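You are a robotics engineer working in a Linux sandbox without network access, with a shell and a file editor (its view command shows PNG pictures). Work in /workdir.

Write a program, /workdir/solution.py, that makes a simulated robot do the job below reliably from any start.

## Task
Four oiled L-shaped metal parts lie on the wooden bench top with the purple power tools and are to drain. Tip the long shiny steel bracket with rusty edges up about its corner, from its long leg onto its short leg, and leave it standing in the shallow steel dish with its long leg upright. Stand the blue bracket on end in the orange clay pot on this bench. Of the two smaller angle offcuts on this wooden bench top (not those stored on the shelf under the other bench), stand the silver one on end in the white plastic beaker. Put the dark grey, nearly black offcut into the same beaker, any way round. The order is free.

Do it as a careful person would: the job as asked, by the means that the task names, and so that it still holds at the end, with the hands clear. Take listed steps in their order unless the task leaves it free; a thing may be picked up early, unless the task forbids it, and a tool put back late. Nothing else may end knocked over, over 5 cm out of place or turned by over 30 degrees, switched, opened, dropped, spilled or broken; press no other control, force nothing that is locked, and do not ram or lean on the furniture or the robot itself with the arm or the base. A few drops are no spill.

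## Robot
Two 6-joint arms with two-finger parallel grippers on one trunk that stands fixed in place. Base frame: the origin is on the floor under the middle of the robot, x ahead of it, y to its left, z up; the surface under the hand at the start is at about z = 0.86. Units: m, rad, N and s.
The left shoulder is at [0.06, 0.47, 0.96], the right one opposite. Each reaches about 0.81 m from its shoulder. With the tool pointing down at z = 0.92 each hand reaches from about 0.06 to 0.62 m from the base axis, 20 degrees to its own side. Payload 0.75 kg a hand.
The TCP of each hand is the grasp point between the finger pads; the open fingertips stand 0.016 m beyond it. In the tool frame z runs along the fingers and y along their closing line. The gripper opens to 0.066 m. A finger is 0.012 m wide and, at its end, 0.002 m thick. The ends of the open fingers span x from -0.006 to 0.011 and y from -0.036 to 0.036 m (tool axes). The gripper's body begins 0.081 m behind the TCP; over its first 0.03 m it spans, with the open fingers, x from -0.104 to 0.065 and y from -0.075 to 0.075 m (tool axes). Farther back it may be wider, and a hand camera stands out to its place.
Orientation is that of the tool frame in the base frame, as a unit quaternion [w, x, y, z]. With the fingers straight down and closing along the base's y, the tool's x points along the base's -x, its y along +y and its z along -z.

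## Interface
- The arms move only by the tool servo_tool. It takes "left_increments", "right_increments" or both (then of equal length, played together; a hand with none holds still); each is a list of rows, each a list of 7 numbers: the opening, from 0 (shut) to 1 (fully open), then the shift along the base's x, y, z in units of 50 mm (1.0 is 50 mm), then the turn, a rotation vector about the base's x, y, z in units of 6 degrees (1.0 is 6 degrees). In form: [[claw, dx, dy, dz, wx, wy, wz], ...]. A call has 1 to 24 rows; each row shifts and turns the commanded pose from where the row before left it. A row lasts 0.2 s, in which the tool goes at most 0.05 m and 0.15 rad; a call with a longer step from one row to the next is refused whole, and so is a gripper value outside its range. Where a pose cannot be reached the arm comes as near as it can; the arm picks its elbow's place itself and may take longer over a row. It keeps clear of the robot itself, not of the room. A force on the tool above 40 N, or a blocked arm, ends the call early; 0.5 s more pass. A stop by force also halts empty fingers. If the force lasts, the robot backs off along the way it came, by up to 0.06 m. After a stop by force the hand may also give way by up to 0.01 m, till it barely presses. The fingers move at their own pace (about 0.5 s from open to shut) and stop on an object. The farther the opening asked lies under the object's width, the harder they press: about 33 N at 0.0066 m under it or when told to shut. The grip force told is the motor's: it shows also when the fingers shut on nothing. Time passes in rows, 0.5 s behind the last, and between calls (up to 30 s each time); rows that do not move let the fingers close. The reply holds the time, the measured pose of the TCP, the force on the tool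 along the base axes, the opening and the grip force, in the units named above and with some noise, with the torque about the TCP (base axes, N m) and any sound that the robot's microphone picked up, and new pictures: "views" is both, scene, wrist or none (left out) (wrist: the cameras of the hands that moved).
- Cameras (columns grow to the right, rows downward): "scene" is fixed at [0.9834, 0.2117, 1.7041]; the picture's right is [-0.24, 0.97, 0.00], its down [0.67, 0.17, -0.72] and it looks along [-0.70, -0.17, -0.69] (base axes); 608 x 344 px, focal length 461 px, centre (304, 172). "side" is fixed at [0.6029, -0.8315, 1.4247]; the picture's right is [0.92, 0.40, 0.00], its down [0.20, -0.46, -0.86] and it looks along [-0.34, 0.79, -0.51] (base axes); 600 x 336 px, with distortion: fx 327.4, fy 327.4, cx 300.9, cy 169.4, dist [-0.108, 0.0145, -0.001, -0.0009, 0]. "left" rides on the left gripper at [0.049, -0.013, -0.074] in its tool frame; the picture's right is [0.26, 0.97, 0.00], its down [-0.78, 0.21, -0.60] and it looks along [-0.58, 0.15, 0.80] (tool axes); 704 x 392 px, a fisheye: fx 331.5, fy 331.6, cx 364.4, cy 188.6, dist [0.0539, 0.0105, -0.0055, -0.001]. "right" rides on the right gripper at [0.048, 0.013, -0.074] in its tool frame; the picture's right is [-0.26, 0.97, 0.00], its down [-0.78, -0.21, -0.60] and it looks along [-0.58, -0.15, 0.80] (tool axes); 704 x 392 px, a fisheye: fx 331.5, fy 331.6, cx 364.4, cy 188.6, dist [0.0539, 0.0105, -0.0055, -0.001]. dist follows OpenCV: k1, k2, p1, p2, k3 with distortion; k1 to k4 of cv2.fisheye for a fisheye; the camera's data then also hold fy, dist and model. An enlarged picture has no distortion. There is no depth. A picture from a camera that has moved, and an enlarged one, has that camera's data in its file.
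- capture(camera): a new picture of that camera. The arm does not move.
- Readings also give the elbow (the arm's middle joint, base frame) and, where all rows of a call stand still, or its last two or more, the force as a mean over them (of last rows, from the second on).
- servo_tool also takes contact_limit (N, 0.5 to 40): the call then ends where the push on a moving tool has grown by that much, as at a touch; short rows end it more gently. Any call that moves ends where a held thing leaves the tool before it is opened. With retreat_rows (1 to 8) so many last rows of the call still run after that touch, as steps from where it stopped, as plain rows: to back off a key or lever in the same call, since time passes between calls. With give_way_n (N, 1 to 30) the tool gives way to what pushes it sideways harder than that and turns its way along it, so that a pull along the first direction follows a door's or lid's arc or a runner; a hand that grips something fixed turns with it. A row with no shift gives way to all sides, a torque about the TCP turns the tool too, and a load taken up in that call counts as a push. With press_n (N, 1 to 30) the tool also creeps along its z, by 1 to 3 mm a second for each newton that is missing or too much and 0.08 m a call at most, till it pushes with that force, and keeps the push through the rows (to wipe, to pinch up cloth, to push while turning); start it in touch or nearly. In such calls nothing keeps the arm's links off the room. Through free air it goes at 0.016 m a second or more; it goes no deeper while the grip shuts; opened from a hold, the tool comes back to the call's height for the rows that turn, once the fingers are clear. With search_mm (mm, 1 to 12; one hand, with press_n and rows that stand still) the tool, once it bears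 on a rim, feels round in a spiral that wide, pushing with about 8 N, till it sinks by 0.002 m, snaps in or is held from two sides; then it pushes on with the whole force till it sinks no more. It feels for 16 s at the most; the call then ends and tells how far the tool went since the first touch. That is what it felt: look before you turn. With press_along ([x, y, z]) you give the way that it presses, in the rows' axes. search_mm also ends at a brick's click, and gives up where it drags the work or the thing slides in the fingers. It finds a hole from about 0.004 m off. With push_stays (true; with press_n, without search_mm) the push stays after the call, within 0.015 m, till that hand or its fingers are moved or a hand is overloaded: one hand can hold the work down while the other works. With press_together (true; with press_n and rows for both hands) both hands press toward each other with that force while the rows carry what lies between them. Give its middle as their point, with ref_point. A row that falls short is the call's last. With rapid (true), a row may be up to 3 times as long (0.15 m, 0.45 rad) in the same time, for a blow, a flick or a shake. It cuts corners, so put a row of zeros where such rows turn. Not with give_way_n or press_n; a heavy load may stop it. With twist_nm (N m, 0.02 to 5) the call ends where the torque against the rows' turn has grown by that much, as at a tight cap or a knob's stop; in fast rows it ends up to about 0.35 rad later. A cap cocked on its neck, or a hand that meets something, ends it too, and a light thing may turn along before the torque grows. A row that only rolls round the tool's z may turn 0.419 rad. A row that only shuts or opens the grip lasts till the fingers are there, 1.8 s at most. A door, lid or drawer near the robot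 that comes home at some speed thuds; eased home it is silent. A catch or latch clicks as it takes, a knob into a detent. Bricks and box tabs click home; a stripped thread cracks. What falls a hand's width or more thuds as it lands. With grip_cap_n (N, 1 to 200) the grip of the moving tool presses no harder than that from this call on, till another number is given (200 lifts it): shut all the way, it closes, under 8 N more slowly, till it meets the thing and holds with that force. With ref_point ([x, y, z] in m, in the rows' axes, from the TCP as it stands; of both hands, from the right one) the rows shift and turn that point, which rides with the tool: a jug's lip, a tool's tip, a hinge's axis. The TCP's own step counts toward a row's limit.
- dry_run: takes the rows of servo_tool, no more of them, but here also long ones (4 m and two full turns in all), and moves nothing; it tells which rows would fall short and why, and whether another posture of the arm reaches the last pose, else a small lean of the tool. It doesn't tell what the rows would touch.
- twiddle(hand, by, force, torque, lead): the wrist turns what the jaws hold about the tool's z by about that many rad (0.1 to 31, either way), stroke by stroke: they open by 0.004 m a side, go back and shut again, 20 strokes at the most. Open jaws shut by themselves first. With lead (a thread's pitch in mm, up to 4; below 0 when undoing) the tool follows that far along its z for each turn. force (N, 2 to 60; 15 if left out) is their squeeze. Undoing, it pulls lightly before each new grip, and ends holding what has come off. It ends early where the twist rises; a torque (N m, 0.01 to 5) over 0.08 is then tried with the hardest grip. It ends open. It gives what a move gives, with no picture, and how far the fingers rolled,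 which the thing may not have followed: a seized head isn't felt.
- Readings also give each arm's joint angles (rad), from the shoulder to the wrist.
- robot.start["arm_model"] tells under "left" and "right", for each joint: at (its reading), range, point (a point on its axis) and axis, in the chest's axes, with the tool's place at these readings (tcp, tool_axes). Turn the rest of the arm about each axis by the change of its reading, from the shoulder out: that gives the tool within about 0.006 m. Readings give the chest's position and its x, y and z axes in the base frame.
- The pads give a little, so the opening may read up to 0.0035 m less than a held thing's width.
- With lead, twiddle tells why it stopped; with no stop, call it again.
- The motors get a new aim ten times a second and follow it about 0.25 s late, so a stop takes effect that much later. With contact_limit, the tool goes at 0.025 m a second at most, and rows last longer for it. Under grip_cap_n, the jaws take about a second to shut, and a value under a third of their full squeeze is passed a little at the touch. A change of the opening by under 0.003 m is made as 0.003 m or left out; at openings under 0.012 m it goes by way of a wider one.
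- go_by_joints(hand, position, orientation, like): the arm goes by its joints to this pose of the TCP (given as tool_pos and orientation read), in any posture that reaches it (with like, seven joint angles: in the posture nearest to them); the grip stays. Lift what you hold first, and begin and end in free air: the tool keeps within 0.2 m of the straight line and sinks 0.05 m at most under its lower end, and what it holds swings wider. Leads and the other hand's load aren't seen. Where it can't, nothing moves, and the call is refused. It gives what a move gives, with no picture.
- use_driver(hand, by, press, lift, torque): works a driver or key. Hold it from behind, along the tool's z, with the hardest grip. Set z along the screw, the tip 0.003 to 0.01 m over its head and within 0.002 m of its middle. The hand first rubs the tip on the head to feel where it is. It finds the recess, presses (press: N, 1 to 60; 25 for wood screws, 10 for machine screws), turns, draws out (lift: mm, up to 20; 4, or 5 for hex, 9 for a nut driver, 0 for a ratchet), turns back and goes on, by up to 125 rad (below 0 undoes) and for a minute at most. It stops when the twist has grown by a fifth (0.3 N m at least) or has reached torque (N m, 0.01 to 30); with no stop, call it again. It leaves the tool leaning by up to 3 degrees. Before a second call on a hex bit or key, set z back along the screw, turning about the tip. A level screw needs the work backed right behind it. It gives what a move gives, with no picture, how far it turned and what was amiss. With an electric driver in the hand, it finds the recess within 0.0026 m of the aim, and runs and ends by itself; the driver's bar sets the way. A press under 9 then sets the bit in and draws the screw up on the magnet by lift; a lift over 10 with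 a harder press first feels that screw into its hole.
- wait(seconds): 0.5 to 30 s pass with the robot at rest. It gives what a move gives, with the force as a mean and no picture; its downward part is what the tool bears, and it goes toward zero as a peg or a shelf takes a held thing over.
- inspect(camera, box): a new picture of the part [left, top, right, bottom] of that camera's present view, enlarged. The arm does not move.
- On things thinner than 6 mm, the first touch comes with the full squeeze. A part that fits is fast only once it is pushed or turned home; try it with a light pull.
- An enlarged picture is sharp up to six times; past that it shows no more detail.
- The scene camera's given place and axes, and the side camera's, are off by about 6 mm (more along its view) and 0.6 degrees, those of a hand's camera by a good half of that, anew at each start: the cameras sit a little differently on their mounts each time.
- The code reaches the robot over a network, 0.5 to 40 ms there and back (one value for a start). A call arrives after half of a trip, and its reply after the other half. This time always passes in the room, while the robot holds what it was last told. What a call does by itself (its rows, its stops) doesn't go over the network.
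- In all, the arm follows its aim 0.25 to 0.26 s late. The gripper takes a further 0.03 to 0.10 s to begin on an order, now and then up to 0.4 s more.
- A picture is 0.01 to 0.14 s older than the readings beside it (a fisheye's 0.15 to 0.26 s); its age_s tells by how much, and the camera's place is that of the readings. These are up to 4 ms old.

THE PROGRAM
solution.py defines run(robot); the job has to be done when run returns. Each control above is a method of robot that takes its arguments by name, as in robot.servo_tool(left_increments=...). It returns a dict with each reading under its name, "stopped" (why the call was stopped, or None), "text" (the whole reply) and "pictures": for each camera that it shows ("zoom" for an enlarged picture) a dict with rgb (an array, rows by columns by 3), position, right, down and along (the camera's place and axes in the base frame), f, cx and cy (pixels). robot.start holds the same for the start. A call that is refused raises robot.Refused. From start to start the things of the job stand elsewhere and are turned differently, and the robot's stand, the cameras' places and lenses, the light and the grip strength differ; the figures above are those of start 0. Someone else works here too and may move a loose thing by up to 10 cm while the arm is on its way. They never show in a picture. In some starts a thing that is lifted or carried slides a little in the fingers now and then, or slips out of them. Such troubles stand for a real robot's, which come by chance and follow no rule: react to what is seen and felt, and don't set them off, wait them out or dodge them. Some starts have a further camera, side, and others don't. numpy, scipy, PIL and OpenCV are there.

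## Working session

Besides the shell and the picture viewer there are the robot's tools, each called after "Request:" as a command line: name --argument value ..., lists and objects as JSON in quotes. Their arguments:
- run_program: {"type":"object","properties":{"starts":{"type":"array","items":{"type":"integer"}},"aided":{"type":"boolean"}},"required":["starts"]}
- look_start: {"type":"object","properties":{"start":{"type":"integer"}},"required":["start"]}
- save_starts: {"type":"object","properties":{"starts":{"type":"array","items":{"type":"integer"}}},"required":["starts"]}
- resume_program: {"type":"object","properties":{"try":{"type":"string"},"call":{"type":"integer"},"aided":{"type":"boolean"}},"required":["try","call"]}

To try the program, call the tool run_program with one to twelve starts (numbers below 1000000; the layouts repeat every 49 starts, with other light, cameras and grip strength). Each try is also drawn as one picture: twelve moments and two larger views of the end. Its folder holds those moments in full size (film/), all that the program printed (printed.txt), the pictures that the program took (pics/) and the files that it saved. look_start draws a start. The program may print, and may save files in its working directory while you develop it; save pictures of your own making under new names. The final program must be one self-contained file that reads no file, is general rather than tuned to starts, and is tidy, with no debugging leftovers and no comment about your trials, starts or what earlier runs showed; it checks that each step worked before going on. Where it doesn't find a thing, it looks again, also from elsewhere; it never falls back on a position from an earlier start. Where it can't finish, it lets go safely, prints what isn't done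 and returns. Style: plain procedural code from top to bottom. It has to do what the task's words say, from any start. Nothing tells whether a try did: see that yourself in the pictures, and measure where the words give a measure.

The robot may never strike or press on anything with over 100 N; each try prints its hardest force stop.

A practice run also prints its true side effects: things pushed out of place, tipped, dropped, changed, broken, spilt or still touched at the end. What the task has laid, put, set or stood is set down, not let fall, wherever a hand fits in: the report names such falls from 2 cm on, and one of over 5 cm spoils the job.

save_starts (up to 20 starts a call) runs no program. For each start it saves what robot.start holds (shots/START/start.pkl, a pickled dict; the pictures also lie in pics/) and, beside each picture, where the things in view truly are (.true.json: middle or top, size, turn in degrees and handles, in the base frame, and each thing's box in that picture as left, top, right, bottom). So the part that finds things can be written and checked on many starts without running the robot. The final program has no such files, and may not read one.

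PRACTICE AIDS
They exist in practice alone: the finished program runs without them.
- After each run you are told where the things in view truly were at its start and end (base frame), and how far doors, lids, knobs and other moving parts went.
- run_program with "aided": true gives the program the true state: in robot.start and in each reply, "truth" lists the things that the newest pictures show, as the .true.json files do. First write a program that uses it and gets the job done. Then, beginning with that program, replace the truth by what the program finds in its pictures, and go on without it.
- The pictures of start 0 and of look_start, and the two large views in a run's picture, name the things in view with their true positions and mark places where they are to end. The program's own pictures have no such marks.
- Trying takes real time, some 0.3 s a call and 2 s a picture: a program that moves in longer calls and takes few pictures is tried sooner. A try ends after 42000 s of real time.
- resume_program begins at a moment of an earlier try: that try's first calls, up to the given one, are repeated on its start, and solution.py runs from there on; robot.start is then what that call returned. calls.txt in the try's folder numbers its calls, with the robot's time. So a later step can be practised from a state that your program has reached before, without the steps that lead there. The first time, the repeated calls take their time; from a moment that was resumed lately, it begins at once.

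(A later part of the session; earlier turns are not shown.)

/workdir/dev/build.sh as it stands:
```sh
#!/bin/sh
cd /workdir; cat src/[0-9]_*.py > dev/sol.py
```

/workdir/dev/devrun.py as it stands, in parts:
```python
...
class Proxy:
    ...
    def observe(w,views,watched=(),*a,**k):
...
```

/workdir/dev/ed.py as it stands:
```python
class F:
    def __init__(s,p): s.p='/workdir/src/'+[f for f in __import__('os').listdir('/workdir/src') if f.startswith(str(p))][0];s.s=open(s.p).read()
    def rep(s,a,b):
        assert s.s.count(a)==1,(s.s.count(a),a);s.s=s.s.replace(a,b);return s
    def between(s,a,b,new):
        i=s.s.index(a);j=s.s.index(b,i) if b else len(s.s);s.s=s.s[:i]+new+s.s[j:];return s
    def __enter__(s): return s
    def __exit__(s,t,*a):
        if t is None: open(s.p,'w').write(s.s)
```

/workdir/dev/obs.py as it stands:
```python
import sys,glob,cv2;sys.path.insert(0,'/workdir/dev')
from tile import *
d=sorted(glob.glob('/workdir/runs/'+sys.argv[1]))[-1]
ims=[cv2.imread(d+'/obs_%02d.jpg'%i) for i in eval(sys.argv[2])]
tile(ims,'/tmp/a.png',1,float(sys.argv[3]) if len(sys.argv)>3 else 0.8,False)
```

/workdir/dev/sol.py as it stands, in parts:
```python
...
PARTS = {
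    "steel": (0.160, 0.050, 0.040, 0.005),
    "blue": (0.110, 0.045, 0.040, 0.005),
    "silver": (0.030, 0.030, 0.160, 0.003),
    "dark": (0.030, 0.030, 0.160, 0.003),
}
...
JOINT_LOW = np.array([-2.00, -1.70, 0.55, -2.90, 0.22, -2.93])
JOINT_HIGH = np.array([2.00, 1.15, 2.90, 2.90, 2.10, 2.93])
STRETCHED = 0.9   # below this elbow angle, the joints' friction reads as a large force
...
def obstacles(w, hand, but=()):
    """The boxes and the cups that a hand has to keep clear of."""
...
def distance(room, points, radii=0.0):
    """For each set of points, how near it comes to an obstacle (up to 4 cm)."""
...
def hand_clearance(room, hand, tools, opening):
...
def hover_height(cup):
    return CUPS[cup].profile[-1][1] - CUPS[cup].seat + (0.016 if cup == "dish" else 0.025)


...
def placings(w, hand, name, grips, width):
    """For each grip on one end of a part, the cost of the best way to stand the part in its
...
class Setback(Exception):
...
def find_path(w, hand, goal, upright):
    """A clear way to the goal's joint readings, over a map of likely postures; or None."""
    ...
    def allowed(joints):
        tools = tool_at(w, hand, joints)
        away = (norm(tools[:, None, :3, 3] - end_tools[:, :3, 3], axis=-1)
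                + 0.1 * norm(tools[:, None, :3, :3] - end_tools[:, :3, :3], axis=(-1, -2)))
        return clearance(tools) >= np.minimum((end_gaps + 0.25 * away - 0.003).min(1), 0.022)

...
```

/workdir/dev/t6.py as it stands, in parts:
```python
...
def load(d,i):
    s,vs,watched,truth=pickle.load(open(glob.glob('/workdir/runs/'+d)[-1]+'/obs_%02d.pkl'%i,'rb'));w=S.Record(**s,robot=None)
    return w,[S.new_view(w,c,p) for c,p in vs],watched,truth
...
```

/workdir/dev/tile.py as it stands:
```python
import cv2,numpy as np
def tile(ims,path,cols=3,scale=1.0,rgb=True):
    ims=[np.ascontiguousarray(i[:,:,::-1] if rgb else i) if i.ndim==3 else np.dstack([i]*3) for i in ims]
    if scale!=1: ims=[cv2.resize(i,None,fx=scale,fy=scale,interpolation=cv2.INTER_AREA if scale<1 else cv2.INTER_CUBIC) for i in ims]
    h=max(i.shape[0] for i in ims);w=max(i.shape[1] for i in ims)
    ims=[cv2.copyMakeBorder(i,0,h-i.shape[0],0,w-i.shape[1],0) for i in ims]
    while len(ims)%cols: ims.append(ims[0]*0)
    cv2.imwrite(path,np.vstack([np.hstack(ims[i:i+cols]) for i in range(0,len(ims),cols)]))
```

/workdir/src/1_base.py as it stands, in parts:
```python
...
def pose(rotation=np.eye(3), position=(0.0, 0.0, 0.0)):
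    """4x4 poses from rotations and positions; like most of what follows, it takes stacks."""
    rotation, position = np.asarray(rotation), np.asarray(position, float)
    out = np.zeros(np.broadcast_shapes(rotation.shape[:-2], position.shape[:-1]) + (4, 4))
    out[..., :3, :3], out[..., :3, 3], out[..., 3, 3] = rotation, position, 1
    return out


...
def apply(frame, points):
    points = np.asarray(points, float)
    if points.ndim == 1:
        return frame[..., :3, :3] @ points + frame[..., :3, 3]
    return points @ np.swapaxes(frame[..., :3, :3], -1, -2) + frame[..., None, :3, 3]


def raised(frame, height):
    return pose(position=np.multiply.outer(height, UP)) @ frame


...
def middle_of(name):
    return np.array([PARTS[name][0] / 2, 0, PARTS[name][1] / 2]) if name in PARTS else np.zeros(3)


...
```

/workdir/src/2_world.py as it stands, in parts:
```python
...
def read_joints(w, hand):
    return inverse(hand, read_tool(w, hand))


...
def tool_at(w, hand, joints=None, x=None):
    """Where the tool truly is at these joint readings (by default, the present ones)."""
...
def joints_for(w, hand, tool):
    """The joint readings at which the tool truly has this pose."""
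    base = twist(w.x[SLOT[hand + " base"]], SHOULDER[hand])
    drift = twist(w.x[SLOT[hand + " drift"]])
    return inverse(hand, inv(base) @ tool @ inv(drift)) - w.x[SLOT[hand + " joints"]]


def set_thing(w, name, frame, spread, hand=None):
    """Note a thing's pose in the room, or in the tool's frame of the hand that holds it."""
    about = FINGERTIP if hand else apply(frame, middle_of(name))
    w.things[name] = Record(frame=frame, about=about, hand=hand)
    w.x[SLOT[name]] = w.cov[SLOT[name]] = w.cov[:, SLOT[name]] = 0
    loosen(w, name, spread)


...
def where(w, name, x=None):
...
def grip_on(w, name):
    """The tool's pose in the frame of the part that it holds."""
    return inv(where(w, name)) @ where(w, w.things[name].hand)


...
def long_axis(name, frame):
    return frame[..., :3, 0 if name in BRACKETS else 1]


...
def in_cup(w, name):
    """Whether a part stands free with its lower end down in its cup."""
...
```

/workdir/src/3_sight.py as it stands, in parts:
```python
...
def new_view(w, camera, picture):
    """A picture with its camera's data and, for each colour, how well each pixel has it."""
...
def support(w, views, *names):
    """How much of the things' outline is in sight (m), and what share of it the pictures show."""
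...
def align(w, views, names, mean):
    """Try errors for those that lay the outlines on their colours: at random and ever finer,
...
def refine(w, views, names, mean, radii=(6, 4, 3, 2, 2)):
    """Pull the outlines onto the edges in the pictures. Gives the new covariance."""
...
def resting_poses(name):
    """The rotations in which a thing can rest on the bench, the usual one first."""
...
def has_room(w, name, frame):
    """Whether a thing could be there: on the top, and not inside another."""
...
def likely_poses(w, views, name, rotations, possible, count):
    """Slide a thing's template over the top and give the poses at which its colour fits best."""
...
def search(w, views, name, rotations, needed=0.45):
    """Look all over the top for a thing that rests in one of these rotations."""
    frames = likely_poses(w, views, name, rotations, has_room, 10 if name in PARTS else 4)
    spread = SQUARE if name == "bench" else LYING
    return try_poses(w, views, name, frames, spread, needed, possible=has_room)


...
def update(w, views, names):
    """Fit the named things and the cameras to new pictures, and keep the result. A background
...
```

View /tmp/a.png

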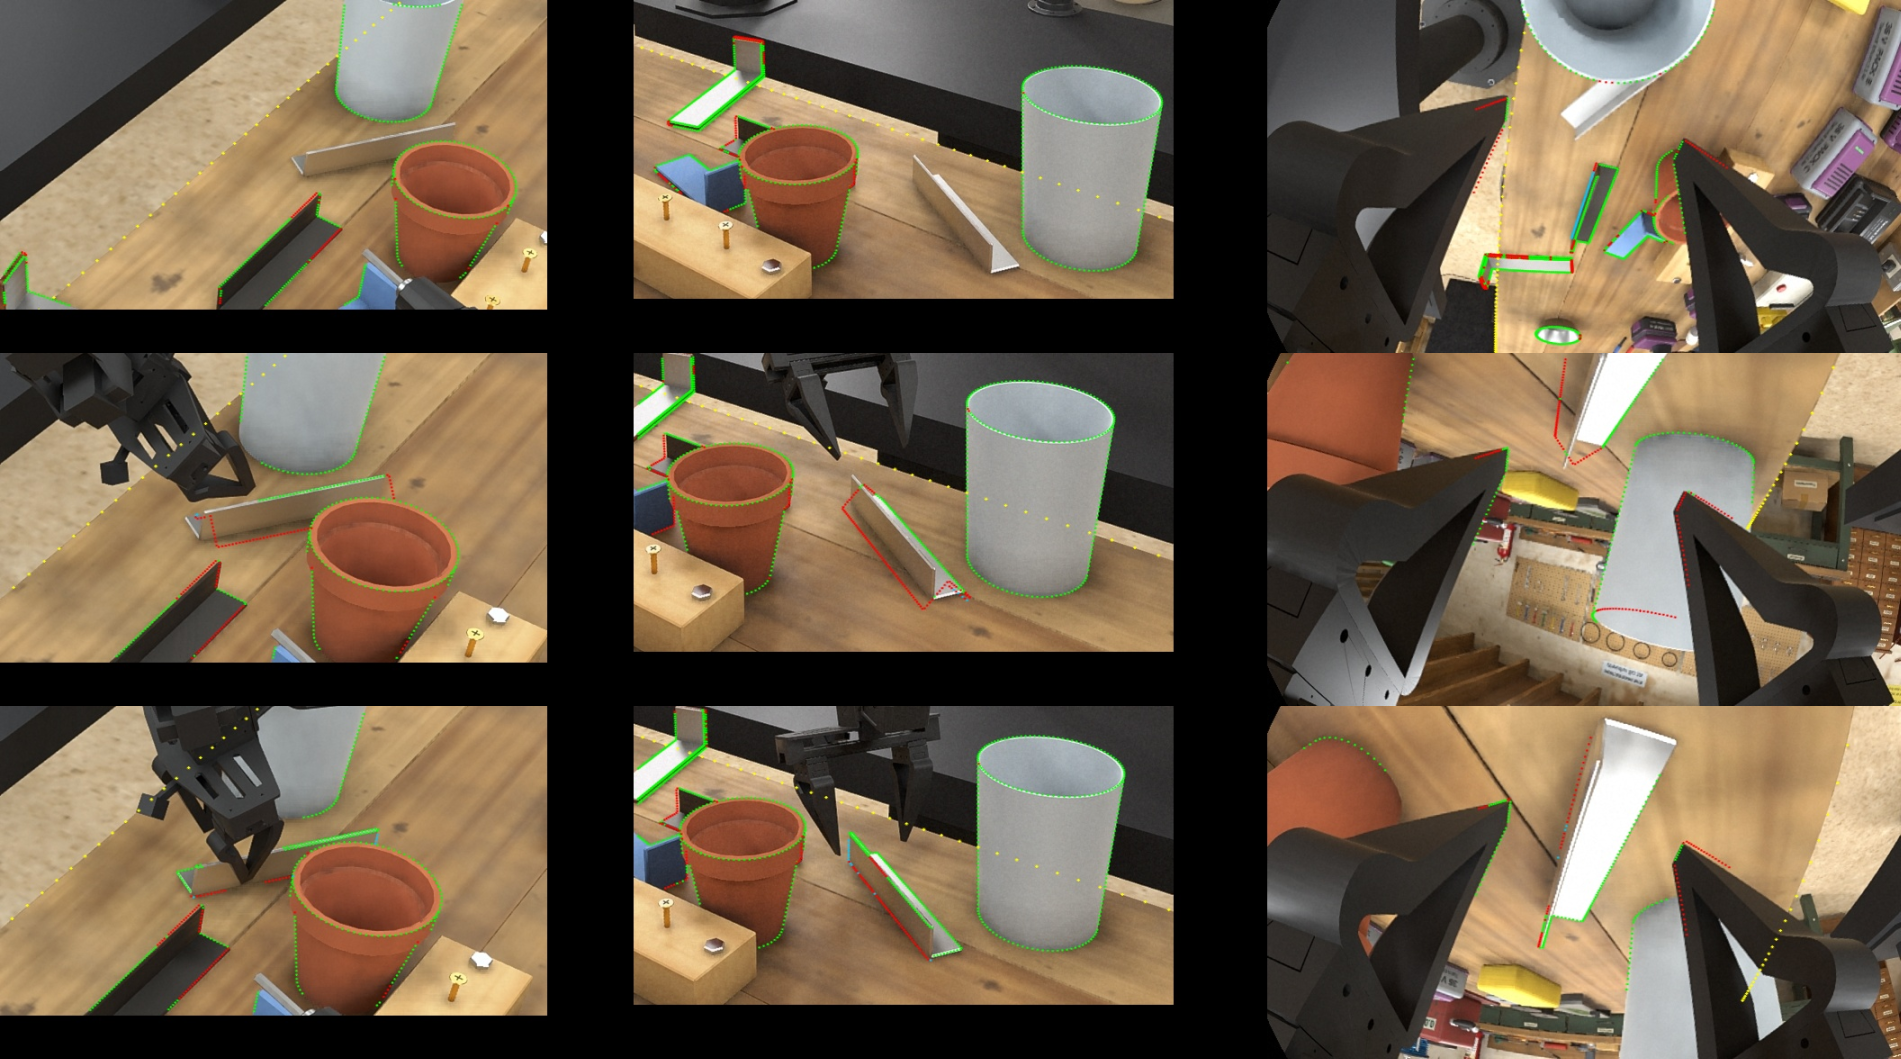

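```bash
cd /workdir/dev; export OMP_NUM_THREADS=1 OPENBLAS_NUM_THREADS=1; cat > q40.py <<'E'
import sys,t6,time
from viz import *
def desc(name,F):
    c=S.apply(F,S.middle_of(name));a=S.long_axis(name,F)
    return '(%.3f %.3f %.3f) ax %.0f up %s'%(*c,np.degrees(np.arctan2(a[1],a[0])),np.round(F[2,:3],2))
def show(w,V,name,frames,spread=S.LYING):
    kept=(w.x,w.cov,w.things)
    for F in frames:
        w.x,w.cov,w.things=kept[0].copy(),kept[1].copy(),dict(kept[2])
        S.set_thing(w,name,F,spread);m=w.x.copy();S.align(w,V,[name],m);S.refine(w,V,[name],m,(4,3,2))
        se,sh=S.support(w,V,name);print('  ',desc(name,F),'->',desc(name,S.where(w,name)),'%.2f/%.2f ev %.2f'%(se,sh,se*(sh-.35)),S.has_room(w,name,S.where(w,name)))
    w.x,w.cov,w.things=kept
if __name__=='__main__':
  run,name=sys.argv[1],sys.argv[3]
  for i in eval(sys.argv[2]):
    w,V,wa,tr=t6.load(run,i);S.update(w,V,list(w.things))
    print(i,[(np.round(t['centre'],3),t['yaw'],t['tilt']) for t in tr if 'offcut' in t['name']][:2], desc(name,S.where(w,name)) if name in w.things else None, S.support(w,V,name) if name in w.things else None)
    show(w,V,name,S.likely_poses(w,V,name,S.resting_poses(name),S.has_room,10))
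E
python q40.py 021_start148 '[7,8,10]' silver
```

```text
7 [(array([0.465, 0.196, 0.875]), 56.0, 0), (array([0.486, 0.   , 0.875]), -91.0, 0)] None None
   (0.469 0.193 0.862) ax -120 up [-0.71  0.   -0.71] -> (0.474 0.197 0.862) ax -124 up [-0.71  0.   -0.71] 1.04/0.54 ev 0.20 True
   (0.469 0.193 0.862) ax 60 up [-0.71  0.   -0.71] -> (0.467 0.187 0.862) ax 56 up [-0.71  0.   -0.71] 1.06/0.50 ev 0.16 True
   (0.493 0.337 0.940) ax -45 up [0. 1. 0.] -> (0.489 0.346 0.940) ax -171 up [-0.  1. -0.] 0.35/0.28 ev -0.02 True
   (0.493 0.337 0.940) ax 135 up [0. 1. 0.] -> (0.467 0.340 0.940) ax 89 up [-0.  1.  0.] 0.29/0.27 ev -0.02 False
   (0.441 0.205 0.940) ax 68 up [0. 1. 0.] -> (0.416 0.232 0.940) ax -87 up [-0.  1. -0.] 0.49/0.22 ev -0.07 False
   (0.441 0.205 0.940) ax -112 up [0. 1. 0.] -> (0.444 0.191 0.940) ax -110 up [-0.  1.  0.] 0.76/0.13 ev -0.17 True
   (0.565 0.365 0.940) ax -30 up [0. 1. 0.] -> (0.563 0.364 0.940) ax 93 up [ 0.  1. -0.] 0.29/0.12 ev -0.07 True
   (0.565 0.365 0.940) ax 150 up [0. 1. 0.] -> (0.563 0.364 0.940) ax 141 up [-0.  1.  0.] 0.32/0.15 ev -0.06 True
   (0.573 0.353 0.940) ax 37 up [0. 1. 0.] -> (0.568 0.365 0.940) ax 107 up [0. 1. 0.] 0.24/0.16 ev -0.05 True
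   (0.573 0.353 0.940) ax -143 up [0. 1. 0.] -> (0.609 0.335 0.940) ax -37 up [ 0.  1. -0.] 0.40/0.26 ev -0.03 True
8 [(array([0.465, 0.196, 0.875]), 56.0, 0), (array([0.486, 0.   , 0.875]), -91.0, 0)] (0.476 0.198 0.862) ax 56 up [-0.71  0.   -0.71] (np.float64(1.027290566037736), np.float64(0.44000438900971867))
   (0.409 0.217 0.940) ax 23 up [0. 1. 0.] -> (0.409 0.243 0.940) ax -81 up [-0.  1. -0.] 0.27/0.21 ev -0.04 False
   (0.409 0.217 0.940) ax -158 up [0. 1. 0.] -> (0.400 0.239 0.940) ax -79 up [0. 1. 0.] 0.22/0.21 ev -0.03 True
   (0.481 0.333 0.940) ax -8 up [0. 1. 0.] -> (0.451 0.337 0.940) ax 88 up [ 0.  1. -0.] 0.25/0.27 ev -0.02 False
   (0.481 0.333 0.940) ax 172 up [0. 1. 0.] -> (0.461 0.339 0.940) ax 42 up [-0.  1. -0.] 0.28/0.21 ev -0.04 False
   (0.501 0.337 0.940) ax 112 up [0. 1. 0.] -> (0.504 0.353 0.940) ax 22 up [-0.  1.  0.] 0.39/0.25 ev -0.04 True
   (0.501 0.337 0.940) ax -68 up [0. 1. 0.] -> (0.485 0.348 0.940) ax 57 up [ 0.  1. -0.] 0.40/0.27 ev -0.03 True
   (0.413 0.221 0.940) ax -30 up [0. 1. 0.] -> (0.399 0.243 0.940) ax -55 up [-0.  1.  0.] 0.27/0.22 ev -0.03 False
   (0.413 0.221 0.940) ax 150 up [0. 1. 0.] -> (0.401 0.244 0.940) ax -72 up [ 0.  1. -0.] 0.25/0.19 ev -0.04 False
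   (0.509 0.329 0.940) ax 158 up [0. 1. 0.] -> (0.477 0.311 0.940) ax 18 up [-0.  1. -0.] 0.34/0.22 ev -0.04 False
   (0.509 0.329 0.940) ax -23 up [0. 1. 0.] -> (0.488 0.344 0.940) ax -109 up [-0.  1.  0.] 0.39/0.38 ev 0.01 True
10 [(array([0.472, 0.192, 0.875]), 56.0, 0), (array([0.486, 0.   , 0.875]), -91.0, 0)] (0.480 0.204 0.862) ax 56 up [-0.71  0.   -0.71] (np.float64(1.0350716981132075), np.float64(0.14579895198089246))
   (0.505 0.337 0.940) ax 120 up [0. 1. 0.] -> (0.460 0.340 0.940) ax 70 up [-0.  1.  0.] 0.23/0.23 ev -0.03 False
   (0.505 0.337 0.940) ax -60 up [0. 1. 0.] -> (0.499 0.350 0.940) ax 15 up [0. 1. 0.] 0.36/0.17 ev -0.07 True
   (0.485 0.337 0.940) ax -30 up [0. 1. 0.] -> (0.450 0.335 0.940) ax 47 up [0. 1. 0.] 0.24/0.25 ev -0.02 False
   (0.485 0.337 0.940) ax 150 up [0. 1. 0.] -> (0.467 0.340 0.940) ax 32 up [-0.  1. -0.] 0.28/0.27 ev -0.02 False
   (0.373 0.201 0.940) ax 112 up [0. 1. 0.] -> (0.360 0.219 0.940) ax -74 up [ 0.  1. -0.] 0.09/0.36 ev 0.00 False
   (0.373 0.201 0.940) ax -68 up [0. 1. 0.] -> (0.363 0.220 0.940) ax -68 up [0. 1. 0.] 0.11/0.32 ev -0.00 True
   (0.373 0.201 0.940) ax 23 up [0. 1. 0.] -> (0.361 0.219 0.940) ax -79 up [-0.  1. -0.] 0.10/0.34 ev -0.00 True
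   (0.373 0.201 0.940) ax -158 up [0. 1. 0.] -> (0.364 0.220 0.940) ax -62 up [ 0.  1. -0.] 0.09/0.36 ev 0.00 True
   (0.477 0.189 0.862) ax 60 up [-0.71  0.   -0.71] -> (0.481 0.190 0.862) ax 56 up [-0.71  0.   -0.71] 1.06/0.47 ev 0.13 True
   (0.477 0.189 0.862) ax -120 up [-0.71  0.   -0.71] -> (0.481 0.190 0.862) ax -124 up [-0.71 -0.   -0.71] 1.06/0.47 ev 0.13 True
```

```bash
cd /workdir/dev; export OMP_NUM_THREADS=1 OPENBLAS_NUM_THREADS=1; cat > q41.py <<'E'
import sys,t6,time
from viz import *
w,V,wa,tr=t6.load('021_start147',15);S.observe(w,V,wa)
g=S.grip_on(w,'dark');c,st=S.placings(w,'left','dark',g[None],.003)
T=S.raised(S.where(w,'beaker')@st[0],S.hover_height('beaker'))@g
goal=S.joints_for(w,'left',T);print(np.round(S.read_joints(w,'left'),2),np.round(goal,2))
print(S.hand_clearance(S.obstacles(w,'left'),'left',np.array([S.where(w,'left'),T]),.003))
for k in range(8):
    t=time.time();p=S.find_path(w,'left',goal,False);print(None if p is None else np.round(S.tool_at(w,'left',p)[:,:3,3],3).tolist(),'%.1f'%(time.time()-t))
E
python q41.py
```

```text
[ 0.9   0.77  0.9   0.46  1.14 -0.97] [ 1.28  0.35  1.03 -1.03  1.86 -1.66]
[0.0110944 0.04     ]
None 0.7
None 0.8
[[0.334, -0.103, 0.918], [0.29, -0.106, 0.952], [0.389, 0.037, 1.048], [0.455, 0.148, 1.229], [0.332, 0.12, 1.179]] 0.8
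None 0.8
None 0.7
None 0.8
None 0.8
[[0.365, -0.14, 1.07], [0.32, 0.111, 1.23], [0.332, 0.12, 1.179]] 0.1
```

```bash
cd /workdir; export OMP_NUM_THREADS=1 OPENBLAS_NUM_THREADS=1; python dev/obs.py '021_start147' '[13,15]' 0.9; cp /tmp/a.png /tmp/b.png; python dev/obs.py '021_start151' '[10,11]' 0.9
```

```text
(no output)
```

View /tmp/a.png

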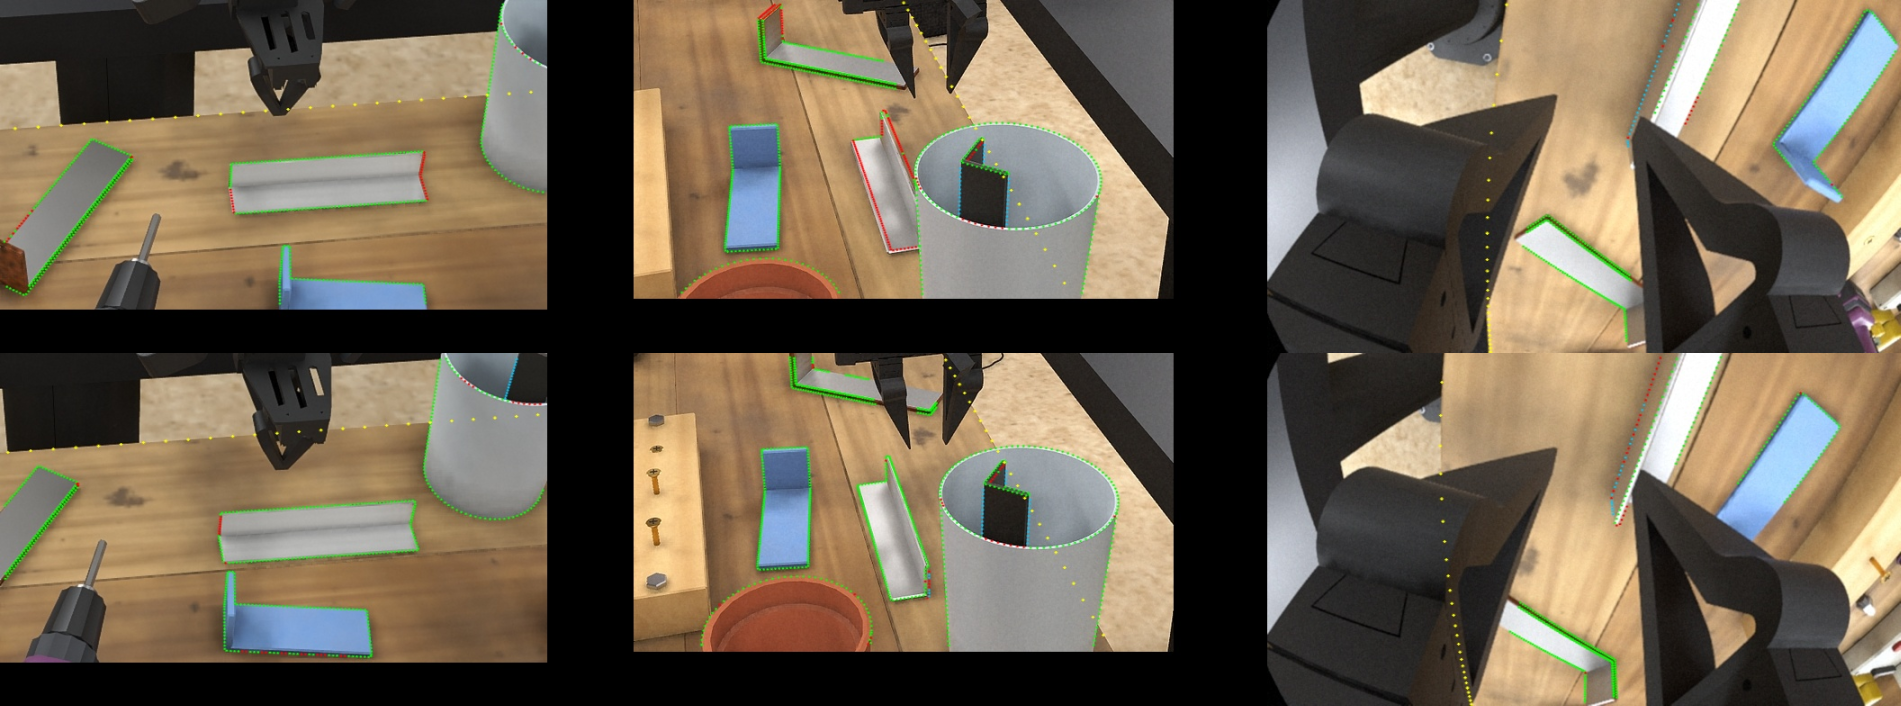

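```bash
cd /workdir/dev; export OMP_NUM_THREADS=1 OPENBLAS_NUM_THREADS=1; cat >> q41.py <<'E'
room=S.obstacles(w,'left');H=S.where(w,'left')
for back in (0,.04):
  tools=np.array([S.raised(H@S.pose(position=(0,0,-back)),h) for h in (0,.025,.05,.09,.14,.2)])
  J=S.joints_for(w,'left',tools);print(np.round(J,2))
  print(np.round(S.hand_clearance(room,'left',tools,.003),3),np.round(S.distance(room,S.apply(tools@S.inv(g),S.PART_POINTS['dark'])),3))
  Jc=np.clip(J,np.maximum(S.JOINT_LOW,(-9,-9,.92,-9,-9,-9)),S.JOINT_HIGH);tools=S.tool_at(w,'left',Jc)
  print(np.round(S.hand_clearance(room,'left',tools,.003),3),np.round(S.distance(room,S.apply(tools@S.inv(g),S.PART_POINTS['dark'])),3))
print(S.where(w,'beaker')[:3,3],H[:3,3])
E
sed -i 's/range(8)/range(0)/' q41.py; python q41.py
```

```text
[ 0.9   0.77  0.9   0.46  1.14 -0.97] [ 1.28  0.35  1.03 -1.03  1.86 -1.66]
[0.0110944 0.04     ]
[[ 0.9   0.77  0.9   0.46  1.14 -0.97]
 [ 0.9   0.76  0.82  0.44  1.21 -0.93]
 [ 0.9   0.76  0.73  0.43  1.29 -0.9 ]
 [ 0.9   0.82  0.5   0.42  1.46 -0.83]
 [ 0.9   0.89  0.2   0.42  1.67 -0.74]
 [ 0.9   0.81  0.2   0.43  1.74 -0.71]]
[0.011 0.01  0.019 0.04  0.04  0.04 ] [0.034 0.04  0.04  0.04  0.04  0.04 ]
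[ 0.008 -0.003 -0.014 -0.017 -1.    -0.02 ] [ 0.039  0.04   0.04   0.03   0.018 -0.   ]
[[ 0.87  0.69  0.92  0.46  1.2  -0.97]
 [ 0.87  0.69  0.83  0.45  1.27 -0.94]
 [ 0.87  0.7   0.73  0.44  1.36 -0.9 ]
 [ 0.87  0.79  0.43  0.43  1.56 -0.82]
 [ 0.87  0.83  0.2   0.43  1.73 -0.74]
 [ 0.87  0.76  0.2   0.44  1.8  -0.71]]
[-0.002  0.019  0.04   0.04   0.04   0.04 ] [0.04 0.04 0.04 0.04 0.04 0.04]
[-0.002 -0.008 -0.015 -0.017 -0.025 -0.015] [ 0.04   0.04   0.04   0.018  0.    -0.001]
[0.33780713 0.1033353  0.86022963] [ 0.38115093 -0.05932379  0.93424   ]
```

```bash
cd /workdir/dev; export OMP_NUM_THREADS=1 OPENBLAS_NUM_THREADS=1; cp sol.py sol_021.py; python - <<'E'
from ed import F
with F(5) as f:
    f.between("    lifted = np.array([raised(end_tools @","        picks, share =",'''    heights = (0.025, 0.05, 0.09, 0.14, 0.2)
    lifted = joints_for(w, hand, np.array([raised(end_tools @ pose(position=(0, 0, -back)), height)
                                           for back in (0, 0.04) for height in heights]))
    swung = [ends - (0, 2 * height, 0, 0, 0, 0) for height in heights]   # by the shoulder alone
    lowest = np.maximum(JOINT_LOW, (-9, -9, STRETCHED + 0.02, -9, -9, -9))
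    lifted = np.clip(np.vstack([lifted, swung]), lowest, JOINT_HIGH)
    for count in (60, 400, 400):
''')
E
sh build.sh; sed -i 's/range(0)/range(8)/; /^room=/,$d' q41.py; python q41.py
```

```text
[ 0.9   0.77  0.9   0.46  1.14 -0.97] [ 1.28  0.35  1.03 -1.03  1.86 -1.66]
[0.0110944 0.04     ]
[[0.431, -0.07, 0.964], [0.348, -0.022, 1.1], [0.336, 0.048, 1.154], [0.334, 0.126, 1.205], [0.332, 0.12, 1.179]] 1.1
[[0.221, -0.167, 0.993], [0.346, 0.023, 1.131], [0.339, 0.104, 1.176], [0.332, 0.12, 1.179]] 1.2
None 2.7
None 2.2
[[0.294, -0.153, 1.035], [0.363, 0.041, 1.195], [0.332, 0.12, 1.179]] 0.8
[[0.331, -0.106, 0.953], [0.272, -0.046, 0.991], [0.315, 0.068, 1.165], [0.332, 0.12, 1.179]] 1.1
[[0.269, -0.16, 1.028], [0.339, 0.036, 1.11], [0.323, 0.114, 1.214], [0.332, 0.12, 1.179]] 2.1
[[0.272, -0.179, 0.931], [0.357, 0.01, 1.055], [0.346, 0.111, 1.214], [0.332, 0.12, 1.179]] 1.1
```

```bash
cd /workdir/dev; export OMP_NUM_THREADS=1 OPENBLAS_NUM_THREADS=1; cat > q42.py <<'E'
import sys,t6,time
from viz import *
w,V,wa,tr=t6.load('021_start147',15);S.observe(w,V,wa)
g=S.grip_on(w,'dark');room=S.obstacles(w,'left');q=S.read_joints(w,'left')
J=np.array([q-(0,a,0,0,0,0) for a in np.arange(0,.41,.02)]);tools=S.tool_at(w,'left',J)
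print(np.round(S.hand_clearance(room,'left',tools,.003),3))
body=S.apply(tools,S.BODY[:,:3]);print(np.round(S.distance(room,body,S.BODY[:,3]),3))
for n,F in room.cups: print(n,np.round(S.distance(S.Record(solids=[],cups=[(n,F)]),body,S.BODY[:,3]),3))
E
python q42.py
```

```text
[0.011 0.01  0.009 0.009 0.013 0.019 0.027 0.036 0.04  0.04  0.04  0.04  0.04  0.04  0.04  0.04  0.04  0.04  0.04  0.04  0.04 ]
[0.011 0.01  0.009 0.009 0.013 0.019 0.027 0.036 0.04  0.04  0.04  0.04  0.04  0.04  0.04  0.04  0.04  0.04  0.04  0.04  0.04 ]
pot [0.04 0.04 0.04 0.04 0.04 0.04 0.04 0.04 0.04 0.04 0.04 0.04 0.04 0.04 0.04 0.04 0.04 0.04 0.04 0.04 0.04]
beaker [0.011 0.01  0.009 0.009 0.013 0.019 0.027 0.036 0.04  0.04  0.04  0.04  0.04  0.04  0.04  0.04  0.04  0.04  0.04  0.04  0.04 ]
dish [0.04 0.04 0.04 0.04 0.04 0.04 0.04 0.04 0.04 0.04 0.04 0.04 0.04 0.04 0.04 0.04 0.04 0.04 0.04 0.04 0.04]
```

```bash
cd /workdir/dev; export OMP_NUM_THREADS=1 OPENBLAS_NUM_THREADS=1; python - <<'E'
from ed import F
with F(5) as f:
    f.rep('''    def allowed(joints):
        tools''','''    def allowed(joints, widening):
        """The gap has to widen with the distance from the ends of the way."""
        tools''')
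    f.rep("(end_gaps + 0.25 * away - 0.003)","(end_gaps + widening * away - 0.003)")
    f.rep("for count in (60, 400, 400):","for count, widening in ((60, 0.25), (400, 0.25), (400, 0.12), (400, 0.06)):")
    f.rep("nodes[allowed(nodes)]","nodes[allowed(nodes, widening)]")
    f.rep('''                if allowed(np.linspace(nodes[i], nodes[j], int(lengths[i, j] / 0.03) + 3)).all():
''','''                leg = np.linspace(nodes[i], nodes[j], int(lengths[i, j] / 0.03) + 3)
                if allowed(leg, widening).all():
''')
with F(3) as f:
    f.rep('''    frames = likely_poses(w, views, name, rotations, has_room, 10 if name in PARTS else 4)
''','''    frames = []
    for rank, rotation in enumerate(rotations):
        count = 10 if name in PARTS and rank == 0 else 4
        frames += likely_poses(w, views, name, [rotation], has_room, count)
''')
E
sh build.sh; python q41.py; cat > q43.py <<'E'
# re-find test: drop a lying part from what is known and search for it in every resting pose
import sys,glob,os,importlib,pickle,time,numpy as np
S=importlib.import_module(sys.argv[1]);sys.modules['sol']=S
res={};rng=np.random.default_rng(1)
for run in sorted(sum([glob.glob('/workdir/runs/%s_start*'%r) for r in sys.argv[2].split(',')],[])):
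    fs=sorted(glob.glob(run+'/obs_*.pkl'))
    for f,nx in zip(fs,fs[1:]):
        s,vs,wa,tr=pickle.load(open(f,'rb'))
        s2=pickle.load(open(nx,'rb'))[0];w2=S.Record(**s2,robot=None)
        w=S.Record(**s,robot=None)
        if wa: names=[n for n in wa if n in S.PARTS and n in w.things and not w.things[n].hand and not S.in_cup(w,n)]
        else: names=[n for n in S.PARTS if n not in w.things and n in w2.things and int(f[-6:-4])>5]
        if not names or (wa and rng.random()>float(sys.argv[3])): continue
        name=names[0];V=[S.new_view(w,c,p) for c,p in vs]
        ts=[t for t in tr if t['name']=={'steel':'gate bracket','blue':'powder coated bracket'}.get(name,'angle offcut')]
        if not ts: continue
        w.things.pop(name,None);S.update(w,V,list(w.things));t0=time.process_time()
        F=S.search(w,V,name,S.resting_poses(name));t0=time.process_time()-t0
        if F is None: e=-1;sh=0
        else:
            e=min(np.linalg.norm(S.apply(F,S.middle_of(name))-t['centre']) for t in ts)*1000
            S.set_thing(w,name,F,S.LYING);S.update(w,V,[name]);sh=S.support(w,V,name)[1]
        res[os.path.basename(run),int(f[-6:-4]),name,bool(wa)]=(e,sh,t0)
pickle.dump(res,open(sys.argv[4],'wb'))
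E
(timeout 560 python q43.py sol_021 021 0.35 /tmp/A.pkl > /tmp/A.txt 2>&1 & timeout 560 python q43.py sol 021 0.35 /tmp/B.pkl > /tmp/B.txt 2>&1; wait); tail -3 /tmp/A.txt /tmp/B.txt; ls -la /tmp/A.pkl /tmp/B.pkl
```

```text
[ 0.9   0.77  0.9   0.46  1.14 -0.97] [ 1.28  0.35  1.03 -1.03  1.86 -1.66]
[0.0110944 0.04     ]
[[0.431, -0.07, 0.964], [0.348, -0.022, 1.1], [0.336, 0.048, 1.154], [0.334, 0.126, 1.205], [0.332, 0.12, 1.179]] 1.1
[[0.221, -0.167, 0.993], [0.346, 0.023, 1.131], [0.339, 0.104, 1.176], [0.332, 0.12, 1.179]] 1.3
[[0.351, -0.087, 1.019], [0.351, 0.063, 1.198], [0.332, 0.12, 1.179]] 3.2
[[-0.03, -0.194, 1.062], [0.274, -0.068, 1.214], [0.332, 0.12, 1.179]] 1.4
[[0.25, -0.113, 1.057], [0.308, 0.032, 1.136], [0.329, 0.104, 1.177], [0.332, 0.12, 1.179]] 2.1
[[0.463, -0.089, 1.049], [0.342, -0.049, 1.073], [0.333, 0.104, 1.187], [0.332, 0.12, 1.179]] 1.0
[[0.373, -0.082, 0.947], [0.307, -0.1, 1.005], [0.315, -0.036, 1.029], [0.357, 0.074, 1.195], [0.332, 0.12, 1.179]] 1.1
[[0.364, -0.091, 1.026], [0.364, -0.012, 1.05], [0.364, 0.082, 1.247], [0.332, 0.12, 1.179]] 2.5
-rw-r--r-- 1 agent agent 5354 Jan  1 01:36 /tmp/A.pkl
-rw-r--r-- 1 agent agent 5602 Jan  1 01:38 /tmp/B.pkltail: option used in invalid context -- 3
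```

```bash
cd /workdir/dev; cat /tmp/A.txt /tmp/B.txt; cat > cmp4.py <<'E'
import pickle,sys,numpy as np
R=[pickle.load(open(f,'rb')) for f in sys.argv[1:]]
print(len(R[0]),[('bad',sum(not 0<=v[0]<11 for v in r.values()),'cpu %.1f'%np.mean([v[2] for v in r.values()])) for r in R])
for k in R[0]:
    if any(not 0<=r[k][0]<11 for r in R if k in r): print(k,[np.round(r[k][:2],2).tolist() for r in R if k in r])
E
python cmp4.py /tmp/A.pkl /tmp/B.pkl
```

```text
71 [('bad', 10, 'cpu 1.6'), ('bad', 0, 'cpu 3.2')]
('021_start147', 13, 'dark', True) [[632.14, 0.61], [4.43, 0.84]]
('021_start147', 19, 'silver', True) [[-1, 0], [2.61, 0.9]]
('021_start148', 5, 'silver', True) [[-1, 0], [3.36, 0.86]]
('021_start148', 7, 'silver', False) [[15.75, 0.52], [1.97, 0.93]]
('021_start148', 9, 'silver', True) [[-1, 0], [4.95, 0.84]]
('021_start148', 11, 'silver', True) [[-1, 0], [5.74, 0.86]]
('021_start148', 12, 'silver', True) [[-1, 0], [4.06, 0.84]]
('021_start151', 5, 'dark', True) [[-1, 0], [4.68, 0.9]]
('021_start155', 11, 'silver', True) [[-1, 0], [6.39, 0.81]]
('021_start156', 20, 'silver', True) [[-1, 0], [3.22, 0.71]]
```

```bash
cd /workdir/dev; export OMP_NUM_THREADS=1 OPENBLAS_NUM_THREADS=1; (timeout 570 python q43.py sol 019 0.5 /tmp/A.pkl > /tmp/A.txt 2>&1 & timeout 570 python q43.py sol 017 0.45 /tmp/B.pkl > /tmp/B.txt 2>&1; wait); cat /tmp/A.txt /tmp/B.txt; python cmp4.py /tmp/A.pkl; python cmp4.py /tmp/B.pkl
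```

```text
99 [('bad', 0, 'cpu 2.9')]
122 [('bad', 21, 'cpu 3.0')]
('017_start111', 13, 'dark', True) [[12.07, 0.8]]
('017_start111', 19, 'dark', False) [[12.37, 0.85]]
('017_start111', 21, 'dark', True) [[12.03, 0.77]]
('017_start111', 25, 'dark', True) [[11.73, 0.94]]
('017_start111', 33, 'silver', False) [[11.66, 0.95]]
('017_start111', 35, 'silver', True) [[11.6, 0.83]]
('017_start111', 37, 'silver', False) [[12.37, 0.96]]
('017_start111', 38, 'silver', True) [[12.0, 0.84]]
('017_start111', 39, 'blue', True) [[12.19, 0.96]]
('017_start111', 40, 'blue', True) [[12.14, 0.93]]
('017_start111', 43, 'blue', True) [[12.3, 0.98]]
('017_start111', 45, 'blue', True) [[12.02, 0.96]]
('017_start111', 59, 'blue', True) [[12.13, 0.96]]
('017_start111', 64, 'blue', False) [[12.04, 0.93]]
('017_start111', 65, 'blue', True) [[11.53, 0.98]]
('017_start111', 67, 'blue', False) [[11.31, 0.97]]
('017_start111', 69, 'blue', True) [[12.0, 1.0]]
('017_start111', 75, 'blue', False) [[12.53, 0.97]]
('017_start111', 77, 'blue', True) [[12.02, 0.94]]
('017_start111', 82, 'blue', True) [[12.75, 0.99]]
('017_start111', 95, 'silver', True) [[11.22, 0.9]]
```

```bash
cd /workdir; grep post runs/017_start111/printed.txt | sed -n '14p;34p;60p' | cut -c1-200; sh dev/build.sh; python dev/unused.py | grep -v shadows; diff dev/sol_021.py dev/sol.py
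```

```text
      post pot(-11 2 1) beaker(-12 2 1) dark(-12 2 -0 y-0) dish(-12 1 -1) steel(-10 3 -3 t90/90) silver(-11 3 0 y-0) blue(-14 1 1 y0)
      post pot(-11 2 0) beaker(-12 2 1) dish(-11 1 -1) steel(-10 3 -3 t90/90) blue(-13 2 2 y1) dark(-12 2 -2 t91/90)
      post pot(-11 2 0) beaker(-12 2 1) dish(-11 1 -1) steel(-10 3 -3 t90/90) blue(-12 2 0 t90/90) dark(-12 2 -1 t91/90) silver(-12 2 -0 y0)
unused def run
911c911,914
<     frames = likely_poses(w, views, name, rotations, has_room, 10 if name in PARTS else 4)
---
>     frames = []
>     for rank, rotation in enumerate(rotations):
>         count = 10 if name in PARTS and rank == 0 else 4
>         frames += likely_poses(w, views, name, [rotation], has_room, count)
1574c1577,1578
<     def allowed(joints):
---
>     def allowed(joints, widening):
>         """The gap has to widen with the distance from the ends of the way."""
1578c1582
<         return clearance(tools) >= np.minimum((end_gaps + 0.25 * away - 0.003).min(1), 0.022)
---
>         return clearance(tools) >= np.minimum((end_gaps + widening * away - 0.003).min(1), 0.022)
1580,1581c1584,1587
<     lifted = np.array([raised(end_tools @ pose(position=(0, 0, -back)), height)
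<                        for back in (0, 0.04) for height in (0.025, 0.05, 0.09, 0.14, 0.2)])
---
>     heights = (0.025, 0.05, 0.09, 0.14, 0.2)
>     lifted = joints_for(w, hand, np.array([raised(end_tools @ pose(position=(0, 0, -back)), height)
>                                            for back in (0, 0.04) for height in heights]))
>     swung = [ends - (0, 2 * height, 0, 0, 0, 0) for height in heights]   # by the shoulder alone
1583,1584c1589,1590
<     lifted = np.clip(joints_for(w, hand, lifted), lowest, JOINT_HIGH)
<     for count in (60, 400):
---
>     lifted = np.clip(np.vstack([lifted, swung]), lowest, JOINT_HIGH)
>     for count, widening in ((60, 0.25), (400, 0.25), (400, 0.12), (400, 0.06)):
1595c1601
<         nodes = np.vstack([ends, nodes[allowed(nodes)]])
---
>         nodes = np.vstack([ends, nodes[allowed(nodes, widening)]])
1606c1612,1613
<                 if allowed(np.linspace(nodes[i], nodes[j], int(lengths[i, j] / 0.03) + 3)).all():
---
>                 leg = np.linspace(nodes[i], nodes[j], int(lengths[i, j] / 0.03) + 3)
>                 if allowed(leg, widening).all():
```

```bash
cd /workdir/dev; export OMP_NUM_THREADS=1 OPENBLAS_NUM_THREADS=1; cat > q44.py <<'E'
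# phantom test: drop a part that stands in its cup from what is known and search the top for it
import sys,glob,os,importlib,pickle,time,numpy as np
S=importlib.import_module(sys.argv[1]);sys.modules['sol']=S
rng=np.random.default_rng(1);n=0
for run in sorted(sum([glob.glob('/workdir/runs/%s_start*'%r) for r in sys.argv[2].split(',')],[])):
    for f in sorted(glob.glob(run+'/obs_*.pkl')):
        s,vs,wa,tr=pickle.load(open(f,'rb'));w=S.Record(**s,robot=None)
        names=[n for n in wa if n in S.PARTS and S.in_cup(w,n)]
        if not names or any(t.hand for t in w.things.values()): continue
        name=names[0];V=[S.new_view(w,c,p) for c,p in vs];S.update(w,V,list(w.things));own=S.support(w,V,name);P=S.where(w,name)
        w.things.pop(name);n+=1
        F=S.search(w,V,name,S.resting_poses(name))
        if F is not None:
            S.set_thing(w,name,F,S.LYING);S.update(w,V,[name])
            print(os.path.basename(run),f[-6:-4],name,'own %.2f/%.2f'%own,'found %.2f/%.2f'%S.support(w,V,name),'dist %.3f'%np.linalg.norm(S.apply(F,S.middle_of(name))-S.apply(P,S.middle_of(name))),'up',np.round(F[2,:3],1),'incup',S.in_cup(w,name),flush=True)
print('cases',n)
E
(timeout 570 python q44.py sol 021 > /tmp/A.txt 2>&1 & timeout 570 python q44.py sol 019 > /tmp/B.txt 2>&1; wait); cat /tmp/A.txt /tmp/B.txt
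```

```text
021_start147 18 dark own 0.42/0.79 found 0.47/0.52 dist 0.852 up [-0. -0.  1.] incup False
021_start147 42 blue own 0.71/0.75 found 0.32/0.55 dist 0.338 up [-0.4  0.  -0.9] incup False
021_start147 44 silver own 0.57/0.94 found 0.22/0.75 dist 0.121 up [-0.  0.  1.] incup False
021_start148 19 silver own 0.52/0.88 found 0.30/0.61 dist 0.194 up [-0.7  0.  -0.7] incup False
021_start148 63 silver own 0.53/0.91 found 0.39/0.46 dist 0.316 up [-0.7 -0.  -0.7] incup False
021_start149 29 silver own 0.60/0.93 found 0.21/0.77 dist 0.283 up [0. 0. 1.] incup False
021_start149 45 silver own 0.49/0.90 found 0.16/1.00 dist 0.281 up [0. 0. 1.] incup False
021_start150 18 silver own 0.56/0.84 found 0.17/0.98 dist 0.205 up [-0.7 -0.  -0.7] incup False
021_start150 38 blue own 0.75/0.77 found 0.36/0.45 dist 0.297 up [-0.4 -0.  -0.9] incup False
021_start151 52 silver own 0.55/0.89 found 0.40/0.46 dist 0.112 up [0. 0. 1.] incup False
021_start152 15 silver own 0.41/0.84 found 0.17/0.93 dist 0.261 up [0. 0. 1.] incup False
021_start152 45 silver own 0.37/0.91 found 0.22/0.75 dist 0.258 up [-0. -0.  1.] incup False
021_start153 48 silver own 0.37/0.75 found 0.33/0.48 dist 0.207 up [-0. -0.  1.] incup False
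021_start154 15 silver own 0.51/0.88 found 0.20/0.79 dist 0.281 up [ 0. -0.  1.] incup False
021_start154 45 silver own 0.58/0.86 found 0.13/0.78 dist 0.654 up [0. 0. 1.] incup False
021_start155 16 silver own 0.52/0.89 found 0.19/0.86 dist 0.856 up [0. 0. 1.] incup False
021_start158 23 silver own 0.51/0.78 found 0.33/0.59 dist 0.239 up [-0.  0.  1.] incup False
021_start158 55 silver own 0.44/0.88 found 0.08/0.92 dist 0.159 up [-0.7  0.  -0.7] incup False
cases 72
019_start126 10 dark own 0.50/0.70 found 0.24/0.58 dist 0.707 up [-0. -0.  1.] incup False
019_start126 30 silver own 0.40/0.89 found 0.20/0.82 dist 0.167 up [-0.  0.  1.] incup False
019_start143 56 steel own 2.02/0.79 found 0.80/0.46 dist 0.256 up [-0.3 -0.  -1. ] incup False
019_start144 12 steel own 1.39/0.74 found 0.42/0.65 dist 0.314 up [ 0.  1. -0.] incup False
019_start144 18 silver own 0.58/0.89 found 0.18/0.87 dist 0.190 up [0. 0. 1.] incup False
019_start144 39 steel own 2.00/0.71 found 0.45/0.62 dist 0.286 up [ 0. -1. -0.] incup False
019_start144 40 silver own 0.56/0.88 found 0.17/1.00 dist 0.220 up [-0.7 -0.  -0.7] incup False
cases 64
```

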